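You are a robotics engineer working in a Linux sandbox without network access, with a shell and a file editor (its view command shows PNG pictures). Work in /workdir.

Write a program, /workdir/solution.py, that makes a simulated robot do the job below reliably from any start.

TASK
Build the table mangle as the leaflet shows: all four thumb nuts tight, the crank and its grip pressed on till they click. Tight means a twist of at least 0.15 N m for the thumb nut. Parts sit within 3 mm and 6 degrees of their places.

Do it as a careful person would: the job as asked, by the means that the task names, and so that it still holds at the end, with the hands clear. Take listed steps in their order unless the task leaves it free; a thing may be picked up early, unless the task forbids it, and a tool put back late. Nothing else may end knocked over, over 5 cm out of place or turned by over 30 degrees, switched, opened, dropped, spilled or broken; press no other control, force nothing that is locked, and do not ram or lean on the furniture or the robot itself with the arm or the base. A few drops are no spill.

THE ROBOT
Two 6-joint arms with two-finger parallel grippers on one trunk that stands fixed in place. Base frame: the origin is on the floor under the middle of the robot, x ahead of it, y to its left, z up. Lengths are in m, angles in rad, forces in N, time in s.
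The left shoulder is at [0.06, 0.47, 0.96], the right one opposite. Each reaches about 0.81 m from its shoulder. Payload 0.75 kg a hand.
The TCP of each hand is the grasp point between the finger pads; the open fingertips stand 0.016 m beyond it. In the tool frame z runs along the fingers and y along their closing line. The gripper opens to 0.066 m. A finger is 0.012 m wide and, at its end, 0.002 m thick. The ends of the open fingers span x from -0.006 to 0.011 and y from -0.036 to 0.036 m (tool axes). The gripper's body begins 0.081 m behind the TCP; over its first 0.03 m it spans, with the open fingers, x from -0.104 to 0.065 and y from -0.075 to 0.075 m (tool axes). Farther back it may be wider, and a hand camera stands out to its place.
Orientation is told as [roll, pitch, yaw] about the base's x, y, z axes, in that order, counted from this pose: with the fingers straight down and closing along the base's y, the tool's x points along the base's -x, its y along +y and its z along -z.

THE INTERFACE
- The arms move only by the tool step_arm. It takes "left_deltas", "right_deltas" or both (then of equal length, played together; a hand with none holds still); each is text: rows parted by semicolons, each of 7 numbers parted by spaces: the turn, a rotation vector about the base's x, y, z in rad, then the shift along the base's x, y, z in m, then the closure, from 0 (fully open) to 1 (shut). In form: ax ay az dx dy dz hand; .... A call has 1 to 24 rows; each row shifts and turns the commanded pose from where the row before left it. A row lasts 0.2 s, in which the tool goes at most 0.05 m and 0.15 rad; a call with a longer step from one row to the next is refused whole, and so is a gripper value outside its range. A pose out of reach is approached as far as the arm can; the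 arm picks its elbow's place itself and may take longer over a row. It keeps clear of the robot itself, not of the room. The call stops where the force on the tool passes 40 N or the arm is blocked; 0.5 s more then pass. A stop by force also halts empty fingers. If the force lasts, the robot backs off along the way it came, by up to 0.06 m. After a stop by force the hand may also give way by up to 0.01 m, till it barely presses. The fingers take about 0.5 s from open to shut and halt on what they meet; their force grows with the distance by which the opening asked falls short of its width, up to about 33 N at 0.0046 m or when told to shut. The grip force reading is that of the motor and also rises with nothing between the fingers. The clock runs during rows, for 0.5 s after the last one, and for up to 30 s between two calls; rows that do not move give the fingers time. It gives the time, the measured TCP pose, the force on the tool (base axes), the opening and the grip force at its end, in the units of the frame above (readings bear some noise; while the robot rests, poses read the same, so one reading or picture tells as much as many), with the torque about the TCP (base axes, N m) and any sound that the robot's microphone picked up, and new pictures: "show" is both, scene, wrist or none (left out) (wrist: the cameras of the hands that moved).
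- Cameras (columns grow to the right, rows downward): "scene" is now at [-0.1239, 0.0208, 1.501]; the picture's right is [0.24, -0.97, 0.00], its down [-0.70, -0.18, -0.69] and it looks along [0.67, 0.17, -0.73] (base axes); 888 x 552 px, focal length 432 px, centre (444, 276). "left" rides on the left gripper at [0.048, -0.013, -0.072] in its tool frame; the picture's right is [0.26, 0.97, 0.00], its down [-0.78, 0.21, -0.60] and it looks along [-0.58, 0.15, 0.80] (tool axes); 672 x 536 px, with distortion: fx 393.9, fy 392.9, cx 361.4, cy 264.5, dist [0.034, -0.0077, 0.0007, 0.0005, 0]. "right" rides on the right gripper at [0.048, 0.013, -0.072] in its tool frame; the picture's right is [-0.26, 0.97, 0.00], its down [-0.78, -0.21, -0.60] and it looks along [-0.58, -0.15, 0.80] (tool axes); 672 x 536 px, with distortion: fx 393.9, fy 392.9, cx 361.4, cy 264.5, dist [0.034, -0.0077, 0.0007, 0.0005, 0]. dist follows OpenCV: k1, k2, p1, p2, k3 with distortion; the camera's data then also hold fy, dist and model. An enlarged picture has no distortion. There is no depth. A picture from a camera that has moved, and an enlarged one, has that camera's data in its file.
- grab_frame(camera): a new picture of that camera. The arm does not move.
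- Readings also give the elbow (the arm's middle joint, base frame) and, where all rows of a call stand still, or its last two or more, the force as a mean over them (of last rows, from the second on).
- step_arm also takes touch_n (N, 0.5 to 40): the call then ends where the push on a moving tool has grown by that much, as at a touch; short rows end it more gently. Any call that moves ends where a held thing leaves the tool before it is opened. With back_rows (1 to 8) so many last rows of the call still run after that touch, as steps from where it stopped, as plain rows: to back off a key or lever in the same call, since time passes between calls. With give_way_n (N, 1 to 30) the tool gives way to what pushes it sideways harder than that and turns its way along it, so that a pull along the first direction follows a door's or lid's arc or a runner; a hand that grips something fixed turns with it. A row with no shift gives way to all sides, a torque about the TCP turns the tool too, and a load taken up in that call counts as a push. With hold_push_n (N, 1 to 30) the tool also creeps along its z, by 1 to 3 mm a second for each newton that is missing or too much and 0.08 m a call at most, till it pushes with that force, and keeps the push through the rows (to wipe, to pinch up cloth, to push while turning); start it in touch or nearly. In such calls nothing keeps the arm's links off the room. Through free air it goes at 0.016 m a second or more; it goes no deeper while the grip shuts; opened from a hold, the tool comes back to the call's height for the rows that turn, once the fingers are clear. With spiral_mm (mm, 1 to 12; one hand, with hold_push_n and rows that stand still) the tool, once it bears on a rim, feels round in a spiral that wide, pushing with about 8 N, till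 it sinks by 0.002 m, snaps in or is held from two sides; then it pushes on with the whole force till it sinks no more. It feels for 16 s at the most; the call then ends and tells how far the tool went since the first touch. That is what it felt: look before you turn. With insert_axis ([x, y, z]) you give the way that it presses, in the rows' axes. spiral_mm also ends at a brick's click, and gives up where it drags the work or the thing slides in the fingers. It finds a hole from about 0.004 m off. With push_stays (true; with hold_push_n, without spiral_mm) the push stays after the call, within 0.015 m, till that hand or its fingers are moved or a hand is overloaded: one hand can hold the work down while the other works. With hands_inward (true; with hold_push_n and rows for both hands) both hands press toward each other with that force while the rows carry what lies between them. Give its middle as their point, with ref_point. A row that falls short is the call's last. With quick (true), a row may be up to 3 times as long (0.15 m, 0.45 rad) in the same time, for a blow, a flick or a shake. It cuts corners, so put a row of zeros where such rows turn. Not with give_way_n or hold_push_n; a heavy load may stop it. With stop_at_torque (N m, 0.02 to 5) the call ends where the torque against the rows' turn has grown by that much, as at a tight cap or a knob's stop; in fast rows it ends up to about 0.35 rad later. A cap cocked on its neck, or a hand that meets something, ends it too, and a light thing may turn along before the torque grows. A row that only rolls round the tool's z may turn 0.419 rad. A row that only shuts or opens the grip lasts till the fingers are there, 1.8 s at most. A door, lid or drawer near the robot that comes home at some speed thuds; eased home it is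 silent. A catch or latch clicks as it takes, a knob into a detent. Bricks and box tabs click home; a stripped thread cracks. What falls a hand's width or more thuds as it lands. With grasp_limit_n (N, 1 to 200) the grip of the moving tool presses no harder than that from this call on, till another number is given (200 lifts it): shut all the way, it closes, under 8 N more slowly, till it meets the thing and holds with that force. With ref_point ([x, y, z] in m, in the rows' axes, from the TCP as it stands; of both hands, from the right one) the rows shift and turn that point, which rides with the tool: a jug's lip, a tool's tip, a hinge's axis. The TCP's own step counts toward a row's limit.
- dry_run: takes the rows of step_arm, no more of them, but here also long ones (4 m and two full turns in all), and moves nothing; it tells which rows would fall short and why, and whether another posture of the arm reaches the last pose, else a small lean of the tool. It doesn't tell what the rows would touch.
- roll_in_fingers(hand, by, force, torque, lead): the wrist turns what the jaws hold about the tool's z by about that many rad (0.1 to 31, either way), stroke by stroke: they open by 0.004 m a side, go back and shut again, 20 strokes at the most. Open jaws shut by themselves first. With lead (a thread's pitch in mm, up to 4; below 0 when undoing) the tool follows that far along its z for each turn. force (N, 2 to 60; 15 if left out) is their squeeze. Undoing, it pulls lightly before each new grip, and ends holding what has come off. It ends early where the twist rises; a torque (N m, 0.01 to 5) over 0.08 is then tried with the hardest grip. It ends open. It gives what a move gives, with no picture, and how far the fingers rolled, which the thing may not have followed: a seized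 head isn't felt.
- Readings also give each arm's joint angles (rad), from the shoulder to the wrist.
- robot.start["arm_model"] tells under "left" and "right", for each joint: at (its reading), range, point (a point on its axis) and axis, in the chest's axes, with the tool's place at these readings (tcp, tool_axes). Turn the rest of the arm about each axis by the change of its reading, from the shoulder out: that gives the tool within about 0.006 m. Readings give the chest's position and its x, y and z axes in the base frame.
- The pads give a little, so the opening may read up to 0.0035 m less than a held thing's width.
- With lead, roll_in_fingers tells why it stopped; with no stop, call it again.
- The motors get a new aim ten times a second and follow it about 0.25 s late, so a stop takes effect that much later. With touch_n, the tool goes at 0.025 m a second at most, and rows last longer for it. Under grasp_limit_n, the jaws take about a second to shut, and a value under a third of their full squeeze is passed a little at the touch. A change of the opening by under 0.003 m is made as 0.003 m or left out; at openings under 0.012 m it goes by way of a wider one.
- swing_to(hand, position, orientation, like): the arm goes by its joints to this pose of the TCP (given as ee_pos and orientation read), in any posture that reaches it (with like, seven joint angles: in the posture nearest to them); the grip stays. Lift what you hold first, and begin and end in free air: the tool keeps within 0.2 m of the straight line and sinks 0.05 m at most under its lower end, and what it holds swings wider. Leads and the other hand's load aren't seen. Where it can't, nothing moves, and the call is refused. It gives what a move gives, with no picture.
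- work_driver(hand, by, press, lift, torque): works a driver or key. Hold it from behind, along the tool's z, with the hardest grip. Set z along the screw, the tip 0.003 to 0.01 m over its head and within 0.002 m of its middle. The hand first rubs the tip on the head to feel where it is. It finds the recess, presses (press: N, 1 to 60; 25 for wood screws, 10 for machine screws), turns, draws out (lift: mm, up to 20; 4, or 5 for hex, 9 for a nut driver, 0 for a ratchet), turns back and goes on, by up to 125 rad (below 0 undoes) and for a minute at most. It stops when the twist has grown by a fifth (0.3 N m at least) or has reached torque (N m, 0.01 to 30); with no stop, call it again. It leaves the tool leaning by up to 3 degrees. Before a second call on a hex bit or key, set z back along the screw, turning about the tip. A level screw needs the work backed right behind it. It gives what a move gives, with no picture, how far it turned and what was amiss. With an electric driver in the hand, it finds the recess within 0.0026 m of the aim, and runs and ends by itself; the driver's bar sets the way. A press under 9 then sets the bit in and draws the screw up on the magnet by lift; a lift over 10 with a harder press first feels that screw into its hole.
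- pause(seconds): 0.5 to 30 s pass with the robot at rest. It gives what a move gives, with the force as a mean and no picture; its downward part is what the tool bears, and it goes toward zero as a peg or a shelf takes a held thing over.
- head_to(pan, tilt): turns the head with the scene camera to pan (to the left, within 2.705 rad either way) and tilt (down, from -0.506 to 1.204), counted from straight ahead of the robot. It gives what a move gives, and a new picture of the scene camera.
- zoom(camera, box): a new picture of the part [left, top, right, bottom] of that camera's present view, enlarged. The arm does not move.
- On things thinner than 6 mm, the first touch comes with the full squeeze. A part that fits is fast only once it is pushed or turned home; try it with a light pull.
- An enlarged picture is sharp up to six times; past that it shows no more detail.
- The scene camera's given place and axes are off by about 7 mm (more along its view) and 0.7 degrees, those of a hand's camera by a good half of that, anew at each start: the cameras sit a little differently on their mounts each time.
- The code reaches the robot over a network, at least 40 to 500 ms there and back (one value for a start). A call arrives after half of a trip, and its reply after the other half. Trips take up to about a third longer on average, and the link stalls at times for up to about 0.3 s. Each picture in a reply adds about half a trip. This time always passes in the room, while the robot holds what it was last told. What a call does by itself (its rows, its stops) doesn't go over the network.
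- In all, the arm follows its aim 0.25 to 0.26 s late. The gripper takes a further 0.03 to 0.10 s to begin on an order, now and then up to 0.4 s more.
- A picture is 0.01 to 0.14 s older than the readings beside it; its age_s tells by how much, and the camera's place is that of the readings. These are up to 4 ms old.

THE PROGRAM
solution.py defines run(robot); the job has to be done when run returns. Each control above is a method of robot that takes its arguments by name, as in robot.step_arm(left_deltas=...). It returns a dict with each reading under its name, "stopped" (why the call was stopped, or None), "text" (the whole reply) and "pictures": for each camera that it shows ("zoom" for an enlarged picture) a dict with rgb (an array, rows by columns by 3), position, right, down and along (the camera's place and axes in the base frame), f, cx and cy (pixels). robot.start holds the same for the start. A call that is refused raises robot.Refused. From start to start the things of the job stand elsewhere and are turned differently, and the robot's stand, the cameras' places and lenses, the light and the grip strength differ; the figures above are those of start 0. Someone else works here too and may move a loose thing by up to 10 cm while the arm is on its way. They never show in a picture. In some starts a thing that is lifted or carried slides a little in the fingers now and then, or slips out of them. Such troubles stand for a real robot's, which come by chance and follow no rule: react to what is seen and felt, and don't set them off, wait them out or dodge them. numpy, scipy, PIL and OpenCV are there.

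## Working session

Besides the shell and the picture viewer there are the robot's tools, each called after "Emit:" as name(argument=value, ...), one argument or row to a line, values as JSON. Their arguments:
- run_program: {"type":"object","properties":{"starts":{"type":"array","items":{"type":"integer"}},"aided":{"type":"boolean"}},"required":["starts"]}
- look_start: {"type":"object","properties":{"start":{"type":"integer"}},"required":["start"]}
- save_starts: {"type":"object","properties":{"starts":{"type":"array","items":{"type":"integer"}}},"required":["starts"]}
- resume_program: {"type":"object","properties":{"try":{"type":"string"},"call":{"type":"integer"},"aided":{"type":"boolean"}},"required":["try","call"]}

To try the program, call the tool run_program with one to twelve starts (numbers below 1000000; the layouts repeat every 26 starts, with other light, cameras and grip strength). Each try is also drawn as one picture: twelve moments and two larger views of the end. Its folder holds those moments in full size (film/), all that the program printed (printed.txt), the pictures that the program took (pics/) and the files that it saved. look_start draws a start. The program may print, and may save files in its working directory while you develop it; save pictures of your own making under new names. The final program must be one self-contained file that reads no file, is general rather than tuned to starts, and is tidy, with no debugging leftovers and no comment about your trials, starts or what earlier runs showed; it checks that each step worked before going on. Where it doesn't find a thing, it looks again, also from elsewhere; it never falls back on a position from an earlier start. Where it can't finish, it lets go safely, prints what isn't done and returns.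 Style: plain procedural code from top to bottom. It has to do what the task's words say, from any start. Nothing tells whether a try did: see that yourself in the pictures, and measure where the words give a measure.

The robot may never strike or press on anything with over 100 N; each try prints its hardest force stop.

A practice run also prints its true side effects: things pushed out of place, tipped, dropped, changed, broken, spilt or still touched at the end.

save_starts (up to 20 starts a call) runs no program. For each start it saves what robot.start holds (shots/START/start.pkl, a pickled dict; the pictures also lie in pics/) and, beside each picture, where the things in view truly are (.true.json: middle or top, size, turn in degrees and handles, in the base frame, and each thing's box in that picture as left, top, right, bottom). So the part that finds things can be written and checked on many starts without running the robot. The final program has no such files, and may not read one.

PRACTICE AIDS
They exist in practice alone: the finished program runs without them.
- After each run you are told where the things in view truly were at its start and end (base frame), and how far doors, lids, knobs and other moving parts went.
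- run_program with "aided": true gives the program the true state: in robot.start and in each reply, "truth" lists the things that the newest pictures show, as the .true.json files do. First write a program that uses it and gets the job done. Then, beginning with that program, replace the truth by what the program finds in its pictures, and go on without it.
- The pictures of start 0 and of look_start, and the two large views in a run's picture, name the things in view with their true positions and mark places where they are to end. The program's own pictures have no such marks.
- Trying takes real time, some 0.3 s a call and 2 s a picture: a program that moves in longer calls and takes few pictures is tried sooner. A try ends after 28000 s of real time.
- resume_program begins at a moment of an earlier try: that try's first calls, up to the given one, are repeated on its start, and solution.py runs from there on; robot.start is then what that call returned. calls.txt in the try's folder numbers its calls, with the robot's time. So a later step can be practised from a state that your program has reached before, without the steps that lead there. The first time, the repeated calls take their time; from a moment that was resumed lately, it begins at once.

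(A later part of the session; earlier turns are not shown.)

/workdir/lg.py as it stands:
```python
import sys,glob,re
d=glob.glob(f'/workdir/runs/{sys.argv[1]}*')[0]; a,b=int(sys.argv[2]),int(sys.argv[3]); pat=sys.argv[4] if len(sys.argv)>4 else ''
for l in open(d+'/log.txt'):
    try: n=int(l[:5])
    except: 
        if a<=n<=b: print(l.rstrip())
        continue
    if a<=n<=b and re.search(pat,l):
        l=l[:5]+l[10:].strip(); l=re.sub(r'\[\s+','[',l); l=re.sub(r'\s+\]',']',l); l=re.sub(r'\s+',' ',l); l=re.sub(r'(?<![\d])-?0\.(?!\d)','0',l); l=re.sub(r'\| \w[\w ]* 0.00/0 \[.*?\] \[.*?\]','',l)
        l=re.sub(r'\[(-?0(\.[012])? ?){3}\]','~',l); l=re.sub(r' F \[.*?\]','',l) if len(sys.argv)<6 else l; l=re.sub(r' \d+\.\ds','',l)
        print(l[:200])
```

View /workdir/pics/m.png

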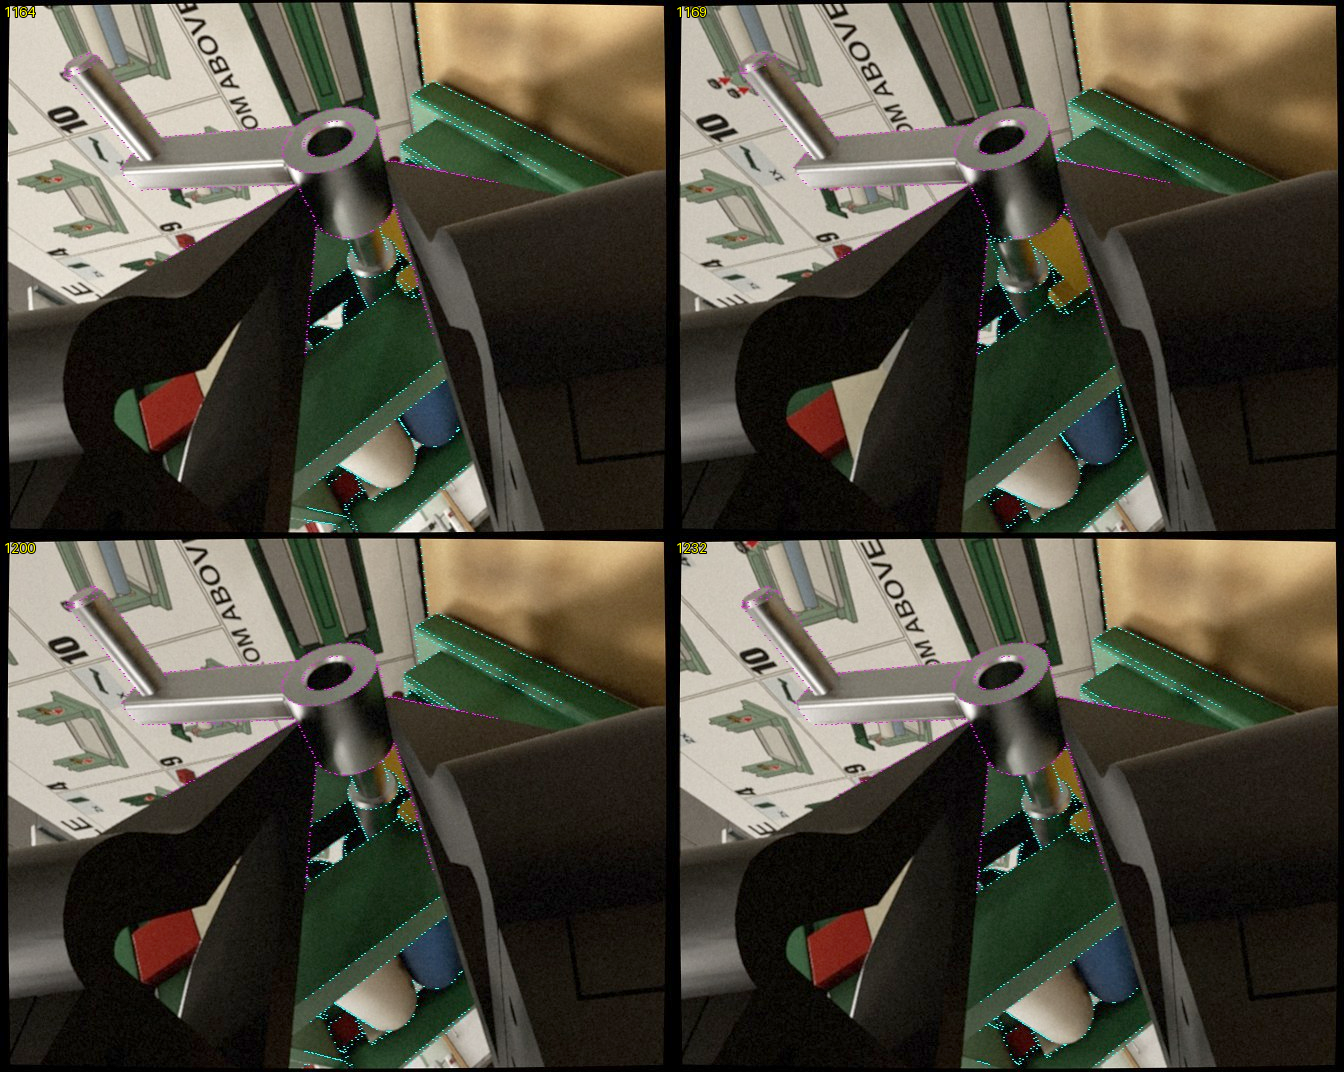

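```bash
cd /workdir; python lg.py 035_start266 990 1010 | cut -c1-170 | head -50; cat src/60_plan.py
```

```text
 990 move l 3 by [0.3 -0.3 -0.7] miss [-0.8 0.1 0.3]
 991 move l 3 by [0 0 12.] miss [0.2 -0.6 -1.2]
 992 move l 3 by [0.1 0 33.] miss [-0.2 0.2 1.8]
 992 screw_on = True
 992 fit_part = True
 992 === STEP 16 ('crank', 0) real 3266 cpu 298
 992 plan crank [90.7 188.4 -0.7] [-160.5 -32.7 -15.4] left cost 13.8 n2 w13 z@pick [4. -5. -8.] z@stop [6. 3. -8.] [-154.7 -283.3 0]
 992 STUDY
 992 SCOUT
 993 move l 13 by [49.5 175.6 -105.6] miss [1.9 1.3 1.8]
 994 fingers 66.0 -> 65.5 0.1
 995 look l [-2. -3.1 -0.4] [-1. -0.4 0]
 995 scout = dict
 995 SCOUT
 996 move l 11 by [-63.9 -74.6 38.7] miss [-0.4 -0.4 -1.5]
 997 look l [-0.2 0.5 -0.4] ~
 997 scout = dict
 997 SCOUT
 997 found crank [375.3 338.3 1.] [-11.3 85.1 12.2] r0.26
 997 find missing []
 997 plan crank [375.3 338.3 1.] [-11.3 85.1 12.2] None
 997 STUDY
 997 SCOUT
 999 STOPPED step_arm stopped in row 10 (left hand): the force on the tool passed its limit at 40 N (the readings are from after the stop); the commanded pose is now the 
1000 move l 23 by [257.6 202.8 -81.5] miss [9.4 4. 81.3]
1001 look l [1.7 0.9 0.5] [0.2 -0.3 0.2]
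1001 scout = dict
1001 SCOUT
1001 SCOUT
1001 found crank [338.2 68. 7.7] [18.5 92.7 12.1] r0.31 lean
1001 find missing []
1001 plan crank [338.2 68. 7.7] [18.5 92.7 12.1] None
1001 STUDY
1001 SCOUT
1001 SCOUT
1001 SCOUT
1001 find missing ['crank']
1001 plan crank [338.2 68. 7.7] [18.5 92.7 12.1] None
1001 STUDY
1001 SCOUT
1001 SCOUT
1001 SCOUT
1001 find missing ['crank']
1001 plan crank [338.2 68. 7.7] [18.5 92.7 12.1] None
1001 STUDY
1001 SCOUT
1001 SCOUT
1001 SCOUT
1001 find missing ['crank']
1001 plan crank [338.2 68. 7.7] [18.5 92.7 12.1] None


# ---------------------------------------------------------------- planning

HOVER = 45 * MM
NEVER = 1e4
RELAY_COST = 6.0
LEAST_ROOM = 0.6 * MM
GRASPS, CLEAR = {}, {}


def grasps_of(name):
    """All grasps of a kind of part: the tool's poses in the part's frame, their widths and costs."""
    if name not in GRASPS:
        rows = []
        for centre, line, width, depth, cost in KINDS[name]["pinches"]:
            for y in (line, -line):
                x = unit(np.cross(y, Z if abs(y[2]) < 0.9 else Y))
                for spin in spins(Y, 36):
                    R = np.column_stack([x, y, np.cross(x, y)]) @ spin
                    if name not in ("drive roller", "top roller") or R[2, 2] < -0.7:
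                        rows.append((pose(np.array(centre) * MM + R @ (depth * MM * Z - TIP), R), width * MM, cost))
        GRASPS[name] = [np.array(column) for column in zip(*rows)]
    return GRASPS[name]


def posture_cost(hand, T, floor):
    """How awkward the poses T are for an arm; NEVER where it can't reach or dips under the floor."""
    q, left = joints_for(hand, T)
    margin = np.minimum(q - JOINT_RANGE[:, 0], JOINT_RANGE[:, 1] - q)
    corners = np.vstack([SHAPES["palm"]["corners"], SHAPES["wrist"]["corners"]])
    lowest = T[..., 2, 3] + (T[..., 2, :3] @ corners.T).min(-1)
    tight = (ramp(margin, np.array([0, 0, 0, 0.8, 0.45, 0.5]) + 1e-6, 0) ** 2).sum(-1)
    cost = 2 * tight + 4 * ramp(left, 0.045, 0.008) ** 2 + 0.6 * np.arccos(np.clip(-T[..., 2, 2], -1, 1)) ** 2 \
        + 0.04 * (q[..., 3] ** 2 + q[..., 5] ** 2)
    return np.where((left > 0.008) & (margin.min(-1) > 0.04) & (lowest > floor + 3 * MM), cost, NEVER)


def room_at(hand, T, width, obstacles, limit=5 * MM):
    """How much room the hand has at a pose. Its body, being less surely placed, counts as nearer."""
    q = reachable(hand, T)
    if q is None:
        return -1.0
    for k, body in enumerate(bodies(hand, q, width, T)[:5]):
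        scale = 1 if k < 2 else 2.5
        limit = gap_to(body, obstacles, limit * scale) / scale
        if limit <= 0:
            break
    return limit


def backed(T, distance):
    return T @ pose(-distance * Z)


def opening_for(hand, T, width, obstacles):
    """How wide to open at a grasp, and the room that leaves on the way in or out."""
    best = (-1.0, width)
    for extra in (14 * MM, 10 * MM, 6.5 * MM):
        room = 5 * MM
        for distance in (0, 10 * MM, 22 * MM, HOVER):
            room = room_at(hand, backed(T, distance), min(width + extra, OPENING), obstacles, room) if room > best[0] else room
        best = max(best, (room, min(width + extra, OPENING)))
        if room > 3.2 * MM:
            break
    return best[1], best[0]


def stop_cost(hand, stop, grasp, width, obstacles, part):
    """What it costs to take or leave a part at a stop, and to move it along the stop's way. Less room will do for one that is already held."""
    T = stop["pose"] @ grasp
    if room_at(hand, T, width + 6.5 * MM, obstacles, MM) < LEAST_ROOM * (1 if part else 0.1):
        return NEVER
    room = opening_for(hand, T, width, obstacles + part)[1]
    for distance in np.linspace(0, stop["travel"], 2 + int(stop["travel"] / (25 * MM)))[1:]:
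        room = room_at(hand, pose(stop["way"] * distance) @ T, width, obstacles, room) if room > 0 else room
    return NEVER if room < LEAST_ROOM * (1 if part else 0.1) else 2.5 * ramp(room, 3.2 * MM, MM) ** 2 + 8 * (room < MM)


def free_spots(cell, part, obstacles):
    """A few places on the board with room for a part, where the arms reach well. A frame needs room only for its foot."""
    radius, spots = 0.04 if part["name"] == "frame" else part["shape"]["radius"], []
    points = np.vstack([carry(t["pose"], t["shape"]["wire"]) for t in obstacles if t["name"] in KINDS or t["name"] in ("holders", "base")])
    grid = np.array([(x, y, 0) for x in np.arange(-0.225, 0.07, 0.01) for y in np.arange(-0.365, 0.37, 0.01)])
    room = cKDTree(points[:, :2]).query(grid[:, :2])[0] - radius
    for thing in obstacles:
        if thing["name"] in ("base", "drip pan"):
            local = carry(inverse(thing["pose"]), grid)[:, :2]
            room[np.all((local > thing["shape"]["low"][:2]) & (local < thing["shape"]["high"][:2]), axis=1)] = -1
    reaches = np.array([np.linalg.norm((grid - hand["shoulder"])[:, :2], axis=1) for hand in cell["hands"].values()])
    inside = np.array([edge_distance(point) for point in grid]) > radius + 6 * MM
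    for reach, count in ((reaches.max(0), 3), (reaches[0], 1), (reaches[1], 1)):
        cost = np.where(inside & (room > 6 * MM), 10 * np.maximum(reach, 0.5) + 1.5 * ramp(room, 0.035, 0) ** 2, NEVER)
        for _ in range(count):
            for spot_ in spots:
                cost[np.linalg.norm(grid - spot_, axis=1) < 0.035] = NEVER
            if cost.min() < NEVER:
                spots.append(grid[cost.argmin()])
    return spots


def lift_for(cell, part):
    """How far a part has to be lifted to come free. Only on the base can it be between guides."""
    lift, others = HOVER, without(cell["things"], part)
    while np.all(np.abs(middle_of(part)[:2]) < [0.06, 0.113]) and gap_to(dict(part, pose=pose((lift - 12 * MM) * Z) @ part["pose"]), others, 3 * MM) < 3 * MM:
        lift += 10 * MM
    return lift


def lowered(name, R, place):
    """The pose of a part, turned by R, that touches the board at a place."""
    T = centred(name, R, place)
    return pose(-Z * carry(T, SHAPES[name]["corners"])[:, 2].min()) @ T


def resting_poses(cell, part, obstacles):
    """Where a part can be put down for a while: where it lay, on the board, in its rack, or the pan across the racked rollers."""
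    name, rests = part["name"], [part["lay"]] if "lay" in part and gap_to(dict(part, pose=pose(2 * MM * Z) @ part["lay"]), obstacles, MM) > 0 else []
    racked = [t for t in obstacles if t["name"].endswith("roller") and norm(t["pose"][:3, 3] - KINDS[t["name"]]["homes"][0][:3, 3]) < 8 * MM]
    if name == "drip pan" and len(racked) == 2:
        rests += [spot(-156.2, y, 44, turn(yaw * DEG * Z)) for y in (-25, 0) for yaw in (0, 90, 180, 270)]
    if name.endswith("roller"):
        return rests + KINDS[name]["homes"]
    turns = spins(Z, 12) if name == "frame" else lying_turns(name, 12)
    return rests + [lowered(name, R, place) for place in free_spots(cell, part, obstacles) for R in turns]


def cheapest_chain(cost, own, rests):
    """The cheapest series of (stop, arm, grasp) from the first stop, by way of rests, to a goal."""
    goals = 1 + rests
    levels = [cost[goals:].min(0)]
    leaving = []
    for _ in range(2 if rests else 0):
        leaving.append((cost[1:goals] + own + levels[-1]).reshape(rests, -1))
        levels.append(np.minimum(levels[0], (cost[1:goals] + RELAY_COST + leaving[-1].min(1)[:, None, None]).min(0)))
    total = cost[0] + own + levels[-1]
    (arm, grasp), stop, chain = np.unravel_index(total.argmin(), total.shape), 0, []
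    for level in range(len(levels) - 1, -1, -1):
        chain.append((stop, arm, grasp))
        if levels[level][arm, grasp] >= levels[0][arm, grasp]:
            return total.min(), chain + [(goals + cost[goals:, arm, grasp].argmin(), arm, grasp)]
        rest = (cost[1:goals, arm, grasp] + leaving[level - 1].min(1)).argmin()
        chain.append((1 + rest, arm, grasp))
        stop, (arm, grasp) = 1 + rest, np.unravel_index(leaving[level - 1][rest].argmin(), total.shape)


def rough_costs(hands, stop, grasps, widths):
    """What each grasp costs each arm at a stop, going only by its reach, the board under the fingers and where its camera looks."""
    T, floor = stop["pose"] @ grasps, stop.get("floor", 0.0)
    tips = T[:, 2, 3] + T[:, 2, :3] @ TIP - np.abs(T[:, 2, 1]) * (widths / 2 + 4 * MM) - np.abs(T[:, 2, 0]) * 4.5 * MM
    possible = (T[:, 2, 2] < 0.15) & (tips > floor) & (widths > stop.get("width", 0))
    cost = np.full((len(hands), len(grasps)), NEVER, np.float32)
    for arm, hand in enumerate(hands):
        blind = ramp(T[possible, :3, :3] @ hand["mount"][:3, 2] @ stop["way"], -0.35, 0.35) * (abs(stop["way"][2]) < 0.5)
        cost[arm, possible] = stop["cost"] + 3 * blind + np.maximum(*(posture_cost(hand, pose(stop["way"] * distance) @ T[possible], floor)
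                                                                      for distance in (0, stop["travel"])))
    return cost


def fits_round(name, g):
    """Whether the hand, in the part's grasp number g, stays clear of the part itself."""
    if (name, g) not in CLEAR:
        T, width = grasps_of(name)[0][g], grasps_of(name)[1][g] + 2.4 * MM
        hand = [thing_at("left finger", T @ pose(Y * width / 2)), thing_at("right finger", T @ pose(-Y * width / 2)), thing_at("palm", T)]
        CLEAR[name, g] = gap_to(thing_at(name, np.eye(4)), hand, MM) > 0.3 * MM
    return CLEAR[name, g]


def best_chain(cost, own, rests, extra_cost, limit):
    """The cheapest chain and its cost. Only entries that matter get their extra cost, which is slow to find."""
    checked = np.zeros(cost.shape, bool)
    cost += np.float32(0.15)
    for count in range(3000):
        if count % 50 == 0:
            columns = np.nonzero((cost.min(1) < NEVER / 2).sum(0) > 1)[0]
            table = np.ascontiguousarray(cost[:, :, columns])
        total, chain = cheapest_chain(table, own[columns].astype(np.float32), rests) if len(columns) else (NEVER, [])
        if total > limit:
            break
        unchecked = [(k, arm, column) for k, arm, column in chain if not checked[k, arm, columns[column]]]
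        if not unchecked:
            return total, [(k, arm, columns[column]) for k, arm, column in chain]
        for k, arm, column in sorted(unchecked, key=lambda entry: 0 < entry[0] <= rests):
            entry = (k, arm, columns[column])
            extra = extra_cost(*entry)
            cost[entry] += extra - 0.15
            checked[entry], table[:, :, column] = True, cost[:, :, columns[column]]
            if cost[entry] > NEVER / 2:
                break
    return NEVER, None


def plan(cell, part, goals):
    """How to get a part to one of the goals, putting it down on the way for a new grasp where needed.

    Gives the hand, the grasp and its width for the first stretch, and the goal or the resting pose at
    which that stretch ends. None if there is no way.
    """
    hands, obstacles = list(cell["hands"].values()), without(cell["things"], part) + screens_of(cell)[:3]
    grasps, widths, own = grasps_of(part["name"])
    holder = next((k for k, hand in enumerate(hands) if hand["held"] is part), None)
    if holder is not None:
        grasps, widths, own = np.r_[grasps, [inverse(hands[holder]["grasp"])]], np.r_[widths, hands[holder]["pinch"]], np.r_[own, NEVER]
    known, route = {}, None

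    def extra_cost(k, arm, g):
        if k == 0 and holder is not None:
            return 0.0
        if own[g] < NEVER and not fits_round(part["name"], g):
            cost[:, :, g] = NEVER
            return 0.0
        key = (k == 0, arm, round(widths[g], 4), np.round(stops[k]["pose"] @ grasps[g], 4).tobytes())
        if key not in known:
            known[key] = stop_cost(hands[arm], stops[k], grasps[g], widths[g], obstacles, [dict(part, pose=stops[k]["pose"])] * int(own[g] < NEVER))
        return known[key]

    for with_rests in (False, True):
        rests = resting_poses(cell, part, obstacles) if with_rests else []
        stops = [{"pose": T, "way": Z, "travel": HOVER, "cost": 0.0} for T in [part["pose"]] + rests] + goals
        stops[0]["travel"] = lift_for(cell, part)
        stops[0]["floor"] = -10 * MM if edge_distance(middle_of(part)) < part["shape"]["radius"] + 15 * MM else 0.0
        cost = np.array([rough_costs(hands, stop, grasps, widths) for stop in stops])
        if holder is not None:
            cost[0] = NEVER
            cost[0, holder, -1] = -NEVER
        for grasp, arm in part.get("failed", []):
            cost[0, arm] += 1.0 * (np.abs(grasps - grasp).max((1, 2)) < 0.3) * (holder is None)
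        total, chain = best_chain(cost, own, len(rests), extra_cost, route["cost"] if route else NEVER / 2)
        if chain:
            k, arm, g = chain[1]
            route = {"hand": hands[arm], "grasp": grasps[g], "width": widths[g], "stop": stops[k], "cost": total, "stretches": len(chain) // 2}
        if total < RELAY_COST + 2:
            break
    return route


def arm_room(cell, hand, q, obstacles, limit):
    parts = bodies(hand, q)
    held = [dict(hand["held"], pose=parts[2]["pose"] @ hand["grasp"])] if hand["held"] else []
    for body in held + parts[:5]:
        limit = gap_to(body, obstacles, limit)
    return limit


def joint_line(hand, a, b):
    """Points on the straight line between two postures, one for each row."""
    poses = [links(hand, a + (b - a) * share)[2] for share in np.linspace(0, 1, 9)]
    count = 1 + int(8 * max(max(norm(Q[:3, 3] - P[:3, 3]) / 0.03, norm(turn_vector(Q[:3, :3] @ P[:3, :3].T)) / 0.115) for P, Q in zip(poses, poses[1:])))
    return [a + (b - a) * k / count for k in range(1, count + 1)]


def travel(cell, hand, goal):
    """Takes the arm through free air to a posture, raising it from the shoulder as far as is needed."""
    obstacles = without(cell["things"], hand["held"]) + screens_of(cell, hand)
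    ends = [(links(hand, q)[2][:3, 3], arm_room(cell, hand, q, obstacles, 0.025)) for q in (hand["q"], goal)]
    tucks = [np.array([0, -a, b, 0, 0, 0]) for a, b in ((0, 0), (0.08, 0), (0.18, 0), (0.32, 0.05), (0.5, 0.2), (0.75, 0.4))]
    best = (-np.inf, None)
    for up, down in sorted(((a, b) for a in tucks for b in tucks), key=lambda pair: -1.3 * pair[0][1] - pair[1][1] + abs(pair[0][1] - pair[1][1])):
        corners, path, spare = [hand["q"], hand["q"] + up, goal + down, goal], [], 0.0
        for a, b in zip(corners, corners[1:]):
            path += joint_line(hand, a, b) + [b] * (b is not goal) if norm(b - a) > 1e-9 else []
        for q in path[:-1]:
            point = links(hand, q)[2][:3, 3]
            needed = min([0.022] + [room - 3 * MM + 0.15 * norm(point - end) for end, room in ends])
            spare = min(spare, arm_room(cell, hand, q, obstacles, 0.025) - needed)
            if spare <= best[0]:
                break
        if spare > best[0]:
            best = (spare, path)
        if spare >= 0:
            break
    return not follow(cell, hand, best[1] or [goal])["stopped"]
```

```bash
cd /workdir; cat src/70_survey.py src/40_find.py; python lg.py 035_start266 0 26 "found|find|origin" | cut -c1-150;  python lg.py 035_start266 26 990 "found crank|find |SURVEY|SEARCH" | cut -c1-150
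```

```text
# ---------------------------------------------------------------- getting to know the bench

PARKED = {"left": np.array([-1.0, -0.45, 2.0, 0, 1.5, 0]), "right": np.array([-0.15, -0.45, 2.0, 0, 1.5, 0])}
BENCH_HEIGHT = 0.75


def park(cell, hand):
    if np.abs(hand["q"] - PARKED[hand["side"]]).max() > 0.15:
        travel(cell, hand, PARKED[hand["side"]])


def other_hand(cell, hand):
    return cell["hands"]["left" if hand["side"] == "right" else "right"]


def corners_of(x, y, z):
    return np.array([(a, b, c) for a in x for b in y for c in z]) * MM


def find_bench(cell):
    """Finds the board in the head's picture and makes the middle of the base the origin."""
    view = view_of(take_readings(cell, cell["robot"].grab_frame(camera="scene"))["pictures"]["scene"])
    bench = [thing_at(name, np.eye(4)) for name in ("board", "holders", "base")]
    aim, fits = on_level(view, view["centre"], BENCH_HEIGHT), []
    for x in (-0.2, -0.1, 0, 0.1, 0.2):
        for y in (-0.12, 0, 0.12):
            guess = dict(view, pose=pose(-aim - [x, y, 0]) @ view["told"], rides=True)
            fits.append(search(guess, bench, rig={"pivot": guess["pose"][:3, 3], "cov": spread((45, 45, 15), 0.7)}, count=2))
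    fit = max(fits, key=lambda fit: fit["score"] * min(1.0, fit["counts"].sum() / 300))
    if fit["score"] < 0.35:
        return False
    found = fit["views"][0]["pose"]
    cell["origin"] = view["told"][:3, 3] - found[:3, 3]
    cell["scene"] = {"pose": found, "f": view["f"], "centre": view["centre"], "size": view["valid"].shape[::-1], "fix": found @ inverse(view["told"])}
    cell["things"], cell["mounted"]["base", 0] = bench, bench[2]
    for hand in cell["hands"].values():
        hand["shoulder"] = hand["shoulder"] - cell["origin"]
        hand["read"] = pose(-cell["origin"]) @ hand["read"]
    return True


def board_views(cell):
    """Three enlarged pictures of the board, with both arms out of the way."""
    for hand in cell["hands"].values():
        park(cell, hand)
    views = [dict(scene_view(cell, corners_of((-245, 125), y, (0, 30))), rides=True) for y in ((120, 395), (-140, 200), (-395, -120))]
    fit = match(views, fixed(cell["things"]), screens_of(cell), {"pivot": views[0]["pose"][:3, 3], "cov": spread(5, 0.4)}, (10, 6, 4))
    cell["scene"].update(pose=fit["lift"] @ cell["scene"]["pose"], fix=fit["lift"] @ cell["scene"]["fix"])
    return [dict(view, rides=False) for view in fit["views"]]


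def survey(cell):
    """Looks over the board from the head, forgets the loose parts that are gone and finds those that are missing."""
    views = board_views(cell)
    for thing in [thing for thing in cell["things"] if thing["name"] in KINDS and not thing.get("mounted") and not thing.get("rides")]:
        fit = match(views, [thing], without(cell["things"], thing) + screens_of(cell), None, (4,), gap=3.0)
        if fit["counts"][0] > 40 and fit["score"] < 0.25:
            cell["things"] = without(cell["things"], thing)
    for _ in range(2):
        find_parts(cell, views, screens_of(cell))


def mangle_view(cell, y):
    """A picture from the head of a stretch of the mangle. Where the mangle has slid as a whole, that is noted."""
    base, built = cell["mounted"]["base", 0], [thing for thing in cell["things"] if thing.get("mounted") or thing["name"] == "base"]
    view = scene_view(cell, carry(base["pose"], corners_of((-60, 60), y, (0, 150))))
    rig = {"pivot": base["pose"][:3, 3], "cov": spread((5, 5, 0.01), (0.01, 0.01, 1.5))}
    fit = search(dict(view, rides=True), fixed(built), screens_of(cell) + without(cell["things"], *built), rig)
    if fit["score"] > 0.35 and norm(fit["steps"][0] * [1, 1, 1, 0, 0, 0.1]) > 1.5 * MM:
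        for thing in built:
            thing["pose"] = inverse(fit["lift"]) @ thing["pose"]
    return view


def inspect(cell, parts):
    """Looks from the head at how parts sit in the mangle, with both arms out of the way."""
    for hand in cell["hands"].values():
        park(cell, hand)
    views = [dict(mangle_view(cell, y), rides=True) for y in ((-150, 0), (0, 115))]
    things = parts + fixed(without(cell["things"], *parts))
    fit = match(views, things, screens_of(cell), {"pivot": views[0]["pose"][:3, 3], "cov": spread(1.5, 0.1)}, (10, 6, 4))
    for part, found, score, count in zip(parts, fit["things"], fit["scores"], fit["counts"]):
        if count > 30:
            part.update(pose=found["pose"] if score > 0.28 else part["pose"], score=max(score, part["score"]))


def from_above(hand, point, spin):
    """Orientations of the tool for looking down at a point, rolled by about spin, each with its cost."""
    outward = unit((point - hand["shoulder"]) * [1, 1, 0])
    turns = [(turn(np.cross(outward, Z) * lean) @ turn_between(X, outward) @ FINGERS_DOWN @ turn((spin + roll) * Z), roll)
             for lean, roll in product(np.arange(-20, 61, 10) * DEG, np.arange(-30, 31, 15) * DEG)]
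    return [(R, abs(roll) + 2 * angle_between(R @ hand["mount"][:3, 2], -Z) ** 2) for R, roll in turns]


def scout(cell, hand, point, distance, turns):
    """A view of a place from a hand's camera, in the cheapest orientation that has room. None if there is none."""
    obstacles, camera = cell["things"] + screens_of(cell)[:3], hand["mount"]
    options = [(pose(point - R @ (camera[:3, 3] + (distance + more) * camera[:3, 2]), R), cost + 25 * more) for R, cost in turns for more in (0, 0.05)]
    for cost, T in sorted(((cost + posture_cost(hand, T, 0), T) for T, cost in options), key=lambda option: option[0]):
        if cost < NEVER / 2 and room_at(hand, T, OPENING, obstacles, 0.02) >= 0.02:
            park(cell, other_hand(cell, hand))
            travel(cell, hand, reachable(hand, T))
            if hand["closure"] > 0.05:
                set_fingers(cell, hand, OPENING)
            if hand["mount score"] < 0.8:
                calibrate_mount(cell, hand)
            view = look(cell, hand)
            return view and dict(view, screens=screens_of(cell, hand)[3:] + fixed_fingers(hand))
    return None


def views_round(cell, point, distance):
    """Views of a place from three sides, by the nearer hand."""
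    hand = min(cell["hands"].values(), key=lambda hand: norm(point - hand["shoulder"]))
    return list(filter(None, [scout(cell, hand, point, distance, from_above(hand, point, spin)) for spin in (1.3, 0, -1.3)]))


def search_bench(cell, name):
    """Looks for a part from the head, then with the hands all over the bench."""
    survey(cell)
    for x, y in ((60, 300), (60, -300), (-150, 290), (-150, -290), (0, 0), (-170, 0), (190, 300), (190, -300)):
        if not loose_parts(cell, name):
            find_parts(cell, views_round(cell, np.array([x, y, 0]) * MM, 0.3), screens_of(cell)[:3], [name])


def study(cell, part):
    """Finds anew, from close by and from several sides, what lies where a doubtful part was thought to be."""
    name, point = part["name"], middle_of(part)
    views = views_round(cell, point, 0.16 + 1.5 * part["shape"]["radius"])
    forget(cell, part)
    known = loose_parts(cell, name)
    find_parts(cell, views, screens_of(cell)[:3], [name], [dict(part, cov=LEANING if part["leaning"] else RESTING)])
    near = [thing for thing in without(loose_parts(cell, name), *known) if norm(middle_of(thing) - point) < 0.04]
    for thing in near:
        thing.update(studied=True, failed=part.get("failed", []), patience=part.get("patience", 2))
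    if not near and views:
        cell["blanks"].append((name, point))
    elif not views:
        cell["things"].append(dict(part, studied=True))


def loose_parts(cell, name):
    return [thing for thing in cell["things"] if thing["name"] == name and not thing.get("mounted")]


def set_up(robot):
    """Finds the bench and the parts, and lets both hands learn where they truly are."""
    cell = {"robot": robot, "origin": np.zeros(3), "chest": np.array(robot.start["chest position"]), "things": [], "mounted": {}, "sounds": "",
            "blanks": [], "hands": {side: new_hand(side, robot.start) for side in ("left", "right")}}
    for side, hand in cell["hands"].items():
        raised = hand["q"] - [0, 0.2, 0, 0, 0, 0]
        follow(cell, hand, joint_line(hand, hand["q"], raised) + joint_line(hand, raised, PARKED[side]))
    pan, tilt = robot.start["head pan, tilt"]
    for turn_by, nod in ((0, 0), (0.15, 0.1), (-0.15, 0.1), (0, -0.15)):
        if turn_by or nod:
            robot.head_to(pan=pan + turn_by, tilt=min(tilt + nod, 1.2))
        if find_bench(cell):
            survey(cell)
            for hand, y in ((cell["hands"]["right"], -0.25), (cell["hands"]["left"], 0.27)):
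                points = [(np.array([x, y, 0]), spin) for x, spin in ((-0.12, 0), (0.02, 1.2), (0.02, -1.2))]
                views = [scout(cell, hand, point, 0.33, from_above(hand, point, spin)) for point, spin in points]
                find_parts(cell, list(filter(None, views)), screens_of(cell)[:3])
            return cell
    return None


# ---------------------------------------------------------------- finding loose parts

RESTING = spread((1.5, 1.5, 0.25), (0.4, 0.4, 4))
LEANING = spread(2.5, 6)
TEMPLATES = {}


def ramp(values, low, high):
    return np.clip((values - low) / (high - low), 0, 1)


def colour_masks(view, things):
    """How well each pixel has each of the parts' colours, judged against the wood of the board."""
    tones = np.log(cv2.GaussianBlur(view["rgb"], (0, 0), 1.0).astype(np.float32) + 8)
    warm = (tones[..., 0] - tones[..., 2] > 0.3) & (view["valid"] > 0)
    bare = warm & (silhouette(view, things[:1]) > silhouette(view, [t for t in things[1:] if t["name"] != "table"]))
    tones = tones - (np.median(tones[bare], axis=0) if bare.sum() > 2000 else [5.25, 5.05, 4.6])
    light, red, yellow = tones.mean(2), tones[..., 0] - tones[..., 1], tones[..., 1] - tones[..., 2]
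    grey = ramp(yellow, -0.08, -0.22) * ramp(red - 0.4 * yellow, -0.2, -0.1) * ramp(red, 0.45, 0.3) * ramp(yellow, -0.75, -0.6)
    return {"brass": ramp(yellow + 0.12 * light, 0.14, 0.34), "red": ramp(red, 0.35, 0.6) * ramp(yellow, 0.4, 0.2),
            "green": ramp(red, -0.28, -0.4) * ramp(yellow, -0.42, -0.3), "blue": ramp(yellow, -0.6, -0.8), "steel": grey,
            "cream": grey * ramp(light, -0.7, -0.3),
            "black": np.maximum(grey * ramp(light, -0.2, -0.6), ramp(light, -1.1, -1.6) * ramp(yellow, 0.45, 0.25) * ramp(np.abs(red), 0.5, 0.3))}


def sphere(count):
    k = np.arange(count) + 0.5
    z, a = 1 - 2 * k / count, k * np.pi * (3 - np.sqrt(5))
    return np.c_[np.sqrt(1 - z * z) * np.cos(a), np.sqrt(1 - z * z) * np.sin(a), z]


SIGHTS = sphere(200)


def template(name, sight):
    """80 edge points of a part as seen along one of the SIGHTS: place, normal, whether on the outline."""
    if (name, sight) not in TEMPLATES:
        model, R = SHAPES[name], turn_between(Z, SIGHTS[sight])
        view = {"pose": pose(model["middle"] - SIGHTS[sight] * model["radius"] * 15, R), "f": 1500.0,
                "centre": np.array([120.0, 120.0]), "valid": np.ones((240, 240), np.uint8)}
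        points, normals, outline, _ = visible_edges(view, [thing_at(name, np.eye(4))], [], 4.0)
        inside = cv2.erode(silhouette(view, [thing_at(name, np.eye(4))]), np.ones((5, 5), np.uint8))
        column, row = np.round(project(view, points)[0] + 2 * normals).astype(int).T
        rows = np.c_[points - model["middle"], normals @ R[:, :2].T, outline & (inside[row, column] == 0)]
        TEMPLATES[name, sight] = rows[np.linspace(0, len(rows) - 1, 80).astype(int)]
    return TEMPLATES[name, sight]


def on_level(view, pixel, height):
    eye, line = view["pose"][:3, 3], sight_line(view, pixel)
    return eye + line * (height - eye[2]) / min(line[2], -0.05)


def likely_turns(view, name, centre, turns, count):
    """Of the given orientations, the few that best explain the picture near centre, with their pixels."""
    half, slack, (pixel, depth) = 27, 14, project(view, centre)
    scale = 24 * depth / (view["f"] * SHAPES[name]["radius"])
    size = 2 * (half + slack) + 1
    warp = np.c_[scale * np.eye(2), half + slack - scale * pixel]
    image = smoothed(view, max(0.7, round(0.5 / scale, 1)))
    image, mask, free = (cv2.warpAffine(a, warp, (size, size), borderMode=cv2.BORDER_REPLICATE)
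                         for a in (image, view["colours"][KINDS[name]["colour"]], view["free"]))
    mask = cv2.GaussianBlur(mask, (0, 0), 1.3)
    fields = np.stack(edge_fields(image, 0.8) + [-0.2 * cv2.Sobel(mask, -1, 1, 0), -0.2 * cv2.Sobel(mask, -1, 0, 1)]) * free
    windows = np.lib.stride_tricks.sliding_window_view(fields, (2 * slack + 1,) * 2, axis=(1, 2)).reshape(-1, (2 * slack + 1) ** 2)
    turns = np.array(turns)
    rows = np.array([template(name, sight) for sight in np.argmax(unit(centre - view["pose"][:3, 3]) @ turns @ SIGHTS.T, axis=1)])
    points = centre + rows[..., :3] @ turns.transpose(0, 2, 1)
    pixels = project(view, points)[0]
    nx, ny = np.moveaxis(unit(project(view, points + 1e-4 * rows[..., 3:6] @ turns.transpose(0, 2, 1))[0] - pixels), 2, 0)
    column, row = np.moveaxis(np.clip(np.round((pixels - pixel) * scale).astype(int) + half, 0, 2 * half), 2, 0)
    outline = rows[..., 6] / np.maximum(rows[..., 6].mean(1, keepdims=True), 0.2)
    weights = np.stack([nx * nx - ny * ny, 2 * nx * ny, nx * outline, ny * outline], axis=2).astype(np.float32)
    cells = (row * (2 * half + 1) + column)[..., None] + np.arange(4) * (2 * half + 1) ** 2
    values = csr_matrix((weights.ravel(), cells.ravel(), np.arange(len(turns) + 1) * 320), (len(turns), len(windows))) @ windows / 80
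    best, found = values.max(1), []
    for k in np.argsort(-best)[:40 * count]:
        if len(found) < count and best[k] > 0.8 * best.max() and all(turn_apart(name, turns[k], R) > 25 * DEG for R, _ in found):
            shift = np.array(divmod(values[k].argmax(), 2 * slack + 1))[::-1] - slack
            found.append((turns[k], pixel + shift / scale))
    return found


def come_to_rest(view, thing, supports):
    """Slides a thing along the line of sight till it lies on something."""
    line, corners = unit(middle_of(thing) - view["pose"][:3, 3]), carry(thing["pose"], thing["shape"]["corners"])
    line = line / -min(line[2], -0.2)
    lowest = pose(line * (corners[:, 2].min() + 10 * MM)) @ thing["pose"]
    low, high = 0.0, 0.0
    while high < 40 * MM and gap_to(dict(thing, pose=pose(-line * high) @ lowest), supports, MM) < -0.7 * MM:
        low, high = high, high + 2.5 * MM
    for _ in range(4 if high else 0):
        half = (low + high) / 2
        low, high = (half, high) if gap_to(dict(thing, pose=pose(-line * half) @ lowest), supports, MM) < -0.7 * MM else (low, half)
    T = pose(-line * (high + 0.6 * MM * (high > 0))) @ lowest
    return dict(thing, pose=T)


def with_masks(view, things):
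    """The view with its colour masks, and with the masks of where a loose part may show and where nothing else explains it."""
    things = things + view.get("screens", [])
    solid_things, zone = [t for t in things if t["name"] not in ("board", "table")], thing_at("table", np.eye(4))
    free = view["valid"] > silhouette(view, [t for t in solid_things if t["name"] not in ("holders", "leaflet", "drip pan")])
    unexplained = silhouette(view, [zone, dict(zone, pose=spot(0, 0, 28))]) * view["valid"] > cv2.dilate(silhouette(view, solid_things), np.ones((5, 5), np.uint8))
    colours = {colour: mask.astype(np.float32) for colour, mask in colour_masks(view, things).items()}
    return dict(view, colours=colours, free=free.astype(np.float32), unexplained=unexplained)


def colour_fit(view, thing):
    """How well a thing's outline holds its colour, and what share of it shows."""
    inside, mask = silhouette(view, [thing]), view["colours"][KINDS[thing["name"]]["colour"]]
    reach = 1 + 2 * int(0.12 * np.sqrt(inside.sum()) + 1)
    shown, near = inside * view["free"], (cv2.dilate(inside, np.ones((reach, reach), np.uint8)) - inside) * view["free"]
    return (mask * shown).sum() / (shown.sum() + (mask * near).sum() + 1), min(1.0, shown.sum() / (0.7 * inside.sum() + 1))


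def fitted(views, thing, things):
    """The thing matched to the views, with a rating of how well it explains them by its edges and by its colour."""
    reach = int(thing["shape"]["radius"] * 0.15 * views[0]["f"] / max(project(views[0], middle_of(thing))[1], 0.05))
    fit = match(views, [thing], things, None, (max(5, reach), 6, 4), gap=3.0)
    agreement, shown = np.array([colour_fit(view, fit["things"][0]) for view in views]).T
    return dict(fit["things"][0], rating=float(fit["score"] * np.sqrt(agreement @ shown / (shown.sum() + 1e-6) * shown.max())) - 0.03 * thing["leaning"])


def identify(view, name, pixel, things, thorough):
    """The poses of a part of this kind that best explain the picture around a pixel, the best first."""
    kind, found = KINDS[name], []
    centre = on_level(view, pixel, min(SHAPES[name]["high"] - SHAPES[name]["low"]) / 2)
    for R, at in likely_turns(view, name, centre, lying_turns(name, 48), 4):
        thing = thing_at(name, centred(name, R, on_level(view, at, centre[2])), cov=spread((3, 3, 0.25), (0.4, 0.4, 8)), leaning=False)
        found.append(fitted([view], come_to_rest(view, thing, things), things))
    best = max(found, key=lambda thing: thing["rating"], default={"rating": 0})
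    crowd = [t for t in things if t["name"] not in ("board", "table")]
    radius = SHAPES[name]["radius"]
    may_lean = found and radius < 0.05 and (abs(edge_distance(centre)) < radius or gap_to(best, crowd, 2 * MM) < 2 * MM)
    if best["rating"] > 0.13 and (may_lean or thorough and best["rating"] < 0.4):
        turns = ([turn_between(kind["axis"], axis) for axis in sphere(400)] if "axis" in kind else
                 [yaw @ turn_between(down, -Z) for down in sphere(150) for yaw in spins(Z, 24)])
        for R, at in likely_turns(view, name, centre, turns, 5):
            thing = thing_at(name, centred(name, R, on_level(view, at, centre[2])), cov=spread(2, 10), leaning=True)
            for _ in range(2):
                thing = fitted([view], come_to_rest(view, thing, things), things)
            found.append(thing)
    return sorted(found, key=lambda thing: -thing["rating"])


def edge_distance(point):
    """How far within the board's outline a point lies."""
    board = SHAPES["board"]
    return float(np.min(np.r_[point[:2] - board["low"][:2], board["high"][:2] - point[:2]]))


def blobs(view, name, mask, count):
    """The pixels around which the mask has about as much of its colour as such a part shows."""
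    model, distance = SHAPES[name], project(view, on_level(view, np.array(mask.shape[::-1]) / 2, 0))[1]
    size = model["radius"] * view["f"] / distance
    step = max(1, int(size / 8))
    density = cv2.GaussianBlur(cv2.blur(mask, (step, step))[::step, ::step], (0, 0), 0.45 * size / step, borderType=cv2.BORDER_CONSTANT)
    sides = np.sort(model["high"] - model["low"])
    least = 0.1 * min(1.0, sides[0] * sides[2] / model["radius"] ** 2)
    rows, columns = np.nonzero((density == cv2.dilate(density, np.ones((7, 7), np.uint8))) & (density > least))
    peaks = [np.array([columns[k], rows[k]]) * float(step) for k in np.argsort(-density[rows, columns])[:count]]
    if model["radius"] > 0.03:
        _, _, boxes, _ = cv2.connectedComponentsWithStats(cv2.morphologyEx((mask > 0.5).astype(np.uint8), cv2.MORPH_CLOSE, np.ones((5, 5), np.uint8)))
        boxes = [box for box in boxes[1:] if 0.9 * size < np.hypot(box[2], box[3]) < 3 * size and box[4] > least * size ** 2]
        peaks = [box[:2] + box[2:4] / 2 for box in boxes[:count]] + peaks[:count - 2]
    return peaks


def missing(things):
    return [name for name, kind in KINDS.items() for _ in range(kind["count"] - sum(t["name"] == name for t in things))]


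def candidates(view, name, things, count, thorough):
    """Poses in which a view may show parts of a kind: in their holders or, failing that, wherever their colour shows."""
    homes = [thing_at(name, home, cov=spread((1, 1, 0.25), (0.4, 0.4, 1.5)), leaning=False, at_home=True) for home in KINDS[name]["homes"]]
    found = [fitted([view], thing, [t for t in things if t["name"] != "holders"]) for thing in homes
             if np.all(np.abs(project(view, middle_of(thing))[0] / view["valid"].shape[::-1] - 0.5) < 0.49)]
    if sum(thing["rating"] > 0.33 for thing in found) < count:
        for pixel in blobs(view, name, view["colours"][KINDS[name]["colour"]] * view["unexplained"], count + 3):
            found += identify(view, name, pixel, things + view.get("screens", []), thorough or SHAPES[name]["radius"] < 0.05)[:3]
    return [thing for thing in found if thing["rating"] > 0.18]


def find_parts(cell, views, screens, only=tuple(KINDS), guesses=()):
    """Adds the parts that are missing and that the views show. Each pose has to fit all views that show its place."""
    things = cell["things"]
    for names in (("frame", "drive roller", "top roller", "top bar", "drip pan"),
                  ("buffer", "grip", "lower bearing", "upper bearing", "thumb nut", "crank")):
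        found, names, new = [], [name for name in names if name in missing(things) and name in only], []
        masked = [with_masks(view, things + screens) for view in views] if names else []
        for view, name in product(masked, names):
            guessed = [fitted([view], guess, things + screens) for guess in guesses if in_view(view, guess)]
            for thing in guessed + candidates(view, name, things + screens, missing(things).count(name), len(only) == 1):
                others = [other for other in masked if norm((other["pose"] - view["pose"])[:3, 3]) > 0.02 and in_view(other, thing)]
                if others:
                    thing = fitted([view] + others, dict(thing, cov=spread(6, 8) if thing["leaning"] else RESTING), things + screens)
                found.append(dict(thing, rating=thing["rating"] * (1.2 if thing.get("at_home") else 1), cov=LEANING if thing["leaning"] else RESTING))
        for thing in sorted(found, key=lambda thing: -thing["rating"]):
            refuted = any(name == thing["name"] and norm(point - middle_of(thing)) < 0.025 for name, point in cell["blanks"])
            if thing["rating"] > (0.45 if refuted else 0.25) and thing["name"] in missing(things) \
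                    and gap_to(thing, [t for t in things if t["name"] in KINDS], MM) > -3 * MM \
                    and all(norm(middle_of(thing) - middle_of(other)) > 15 * MM for other in new):
                new.append(thing)
                things.append(thing)
 7 found top roller [-119.3 0.8 24.1] ~ r0.90
 7 found drive roller [-189. 0.8 24.1] [0.1 0 0.3] r0.77
 7 found top bar [-79.2 180.4 0] [0.4 0.5 90.] r0.77
 7 found frame [5.5 255.4 0] ~ r0.76
 7 found drip pan [11.3 -224.7 0] [-0.1 0.7 0.2] r0.73
 7 found frame [4.7 329.6 0] [0 0.3 0.1] r0.72
 7 found buffer [-155. -176.5 0] [0 0 -19.] r0.81
 7 found buffer [-217.5 -253.8 0] [0 0 -59.3] r0.80
 7 found thumb nut [-170.4 -325.1 0] [0 0 -0.4] r0.77
 7 found thumb nut [-126.8 -261.7 0] [0 0 0.3] r0.76
 7 found grip [-121.9 -149.7 11.] [0 0 54.1] r0.75
 7 found thumb nut [-219.1 -163.5 0] [0 0 -0.4] r0.74
 7 found thumb nut [-77.8 -279.8 0] ~ r0.73
 7 found lower bearing [-65.4 278.4 0] [0 0 -61.6] r0.67
 7 found lower bearing [-130. 264.8 0] [0.1 0 30.2] r0.66
 7 found upper bearing [-211.7 308.3 0] [0 0.1 -98.6] r0.64
 7 found crank [88.8 187.6 0.7] [-162.3 -29.4 -12.3] r0.36 lean
 7 found upper bearing [-274.2 -371.6 9.9] [-26.6 113.1 110.3] r0.32 lean
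 7 find missing []
 7 find missing []
 16 find missing []
 25 find missing []
 25 origin [504.6 290.3 746.8]
 401 find missing ['upper bearing']
 401 SEARCH_BENCH
 401 SURVEY
 406 find missing []
 406 find missing []
```

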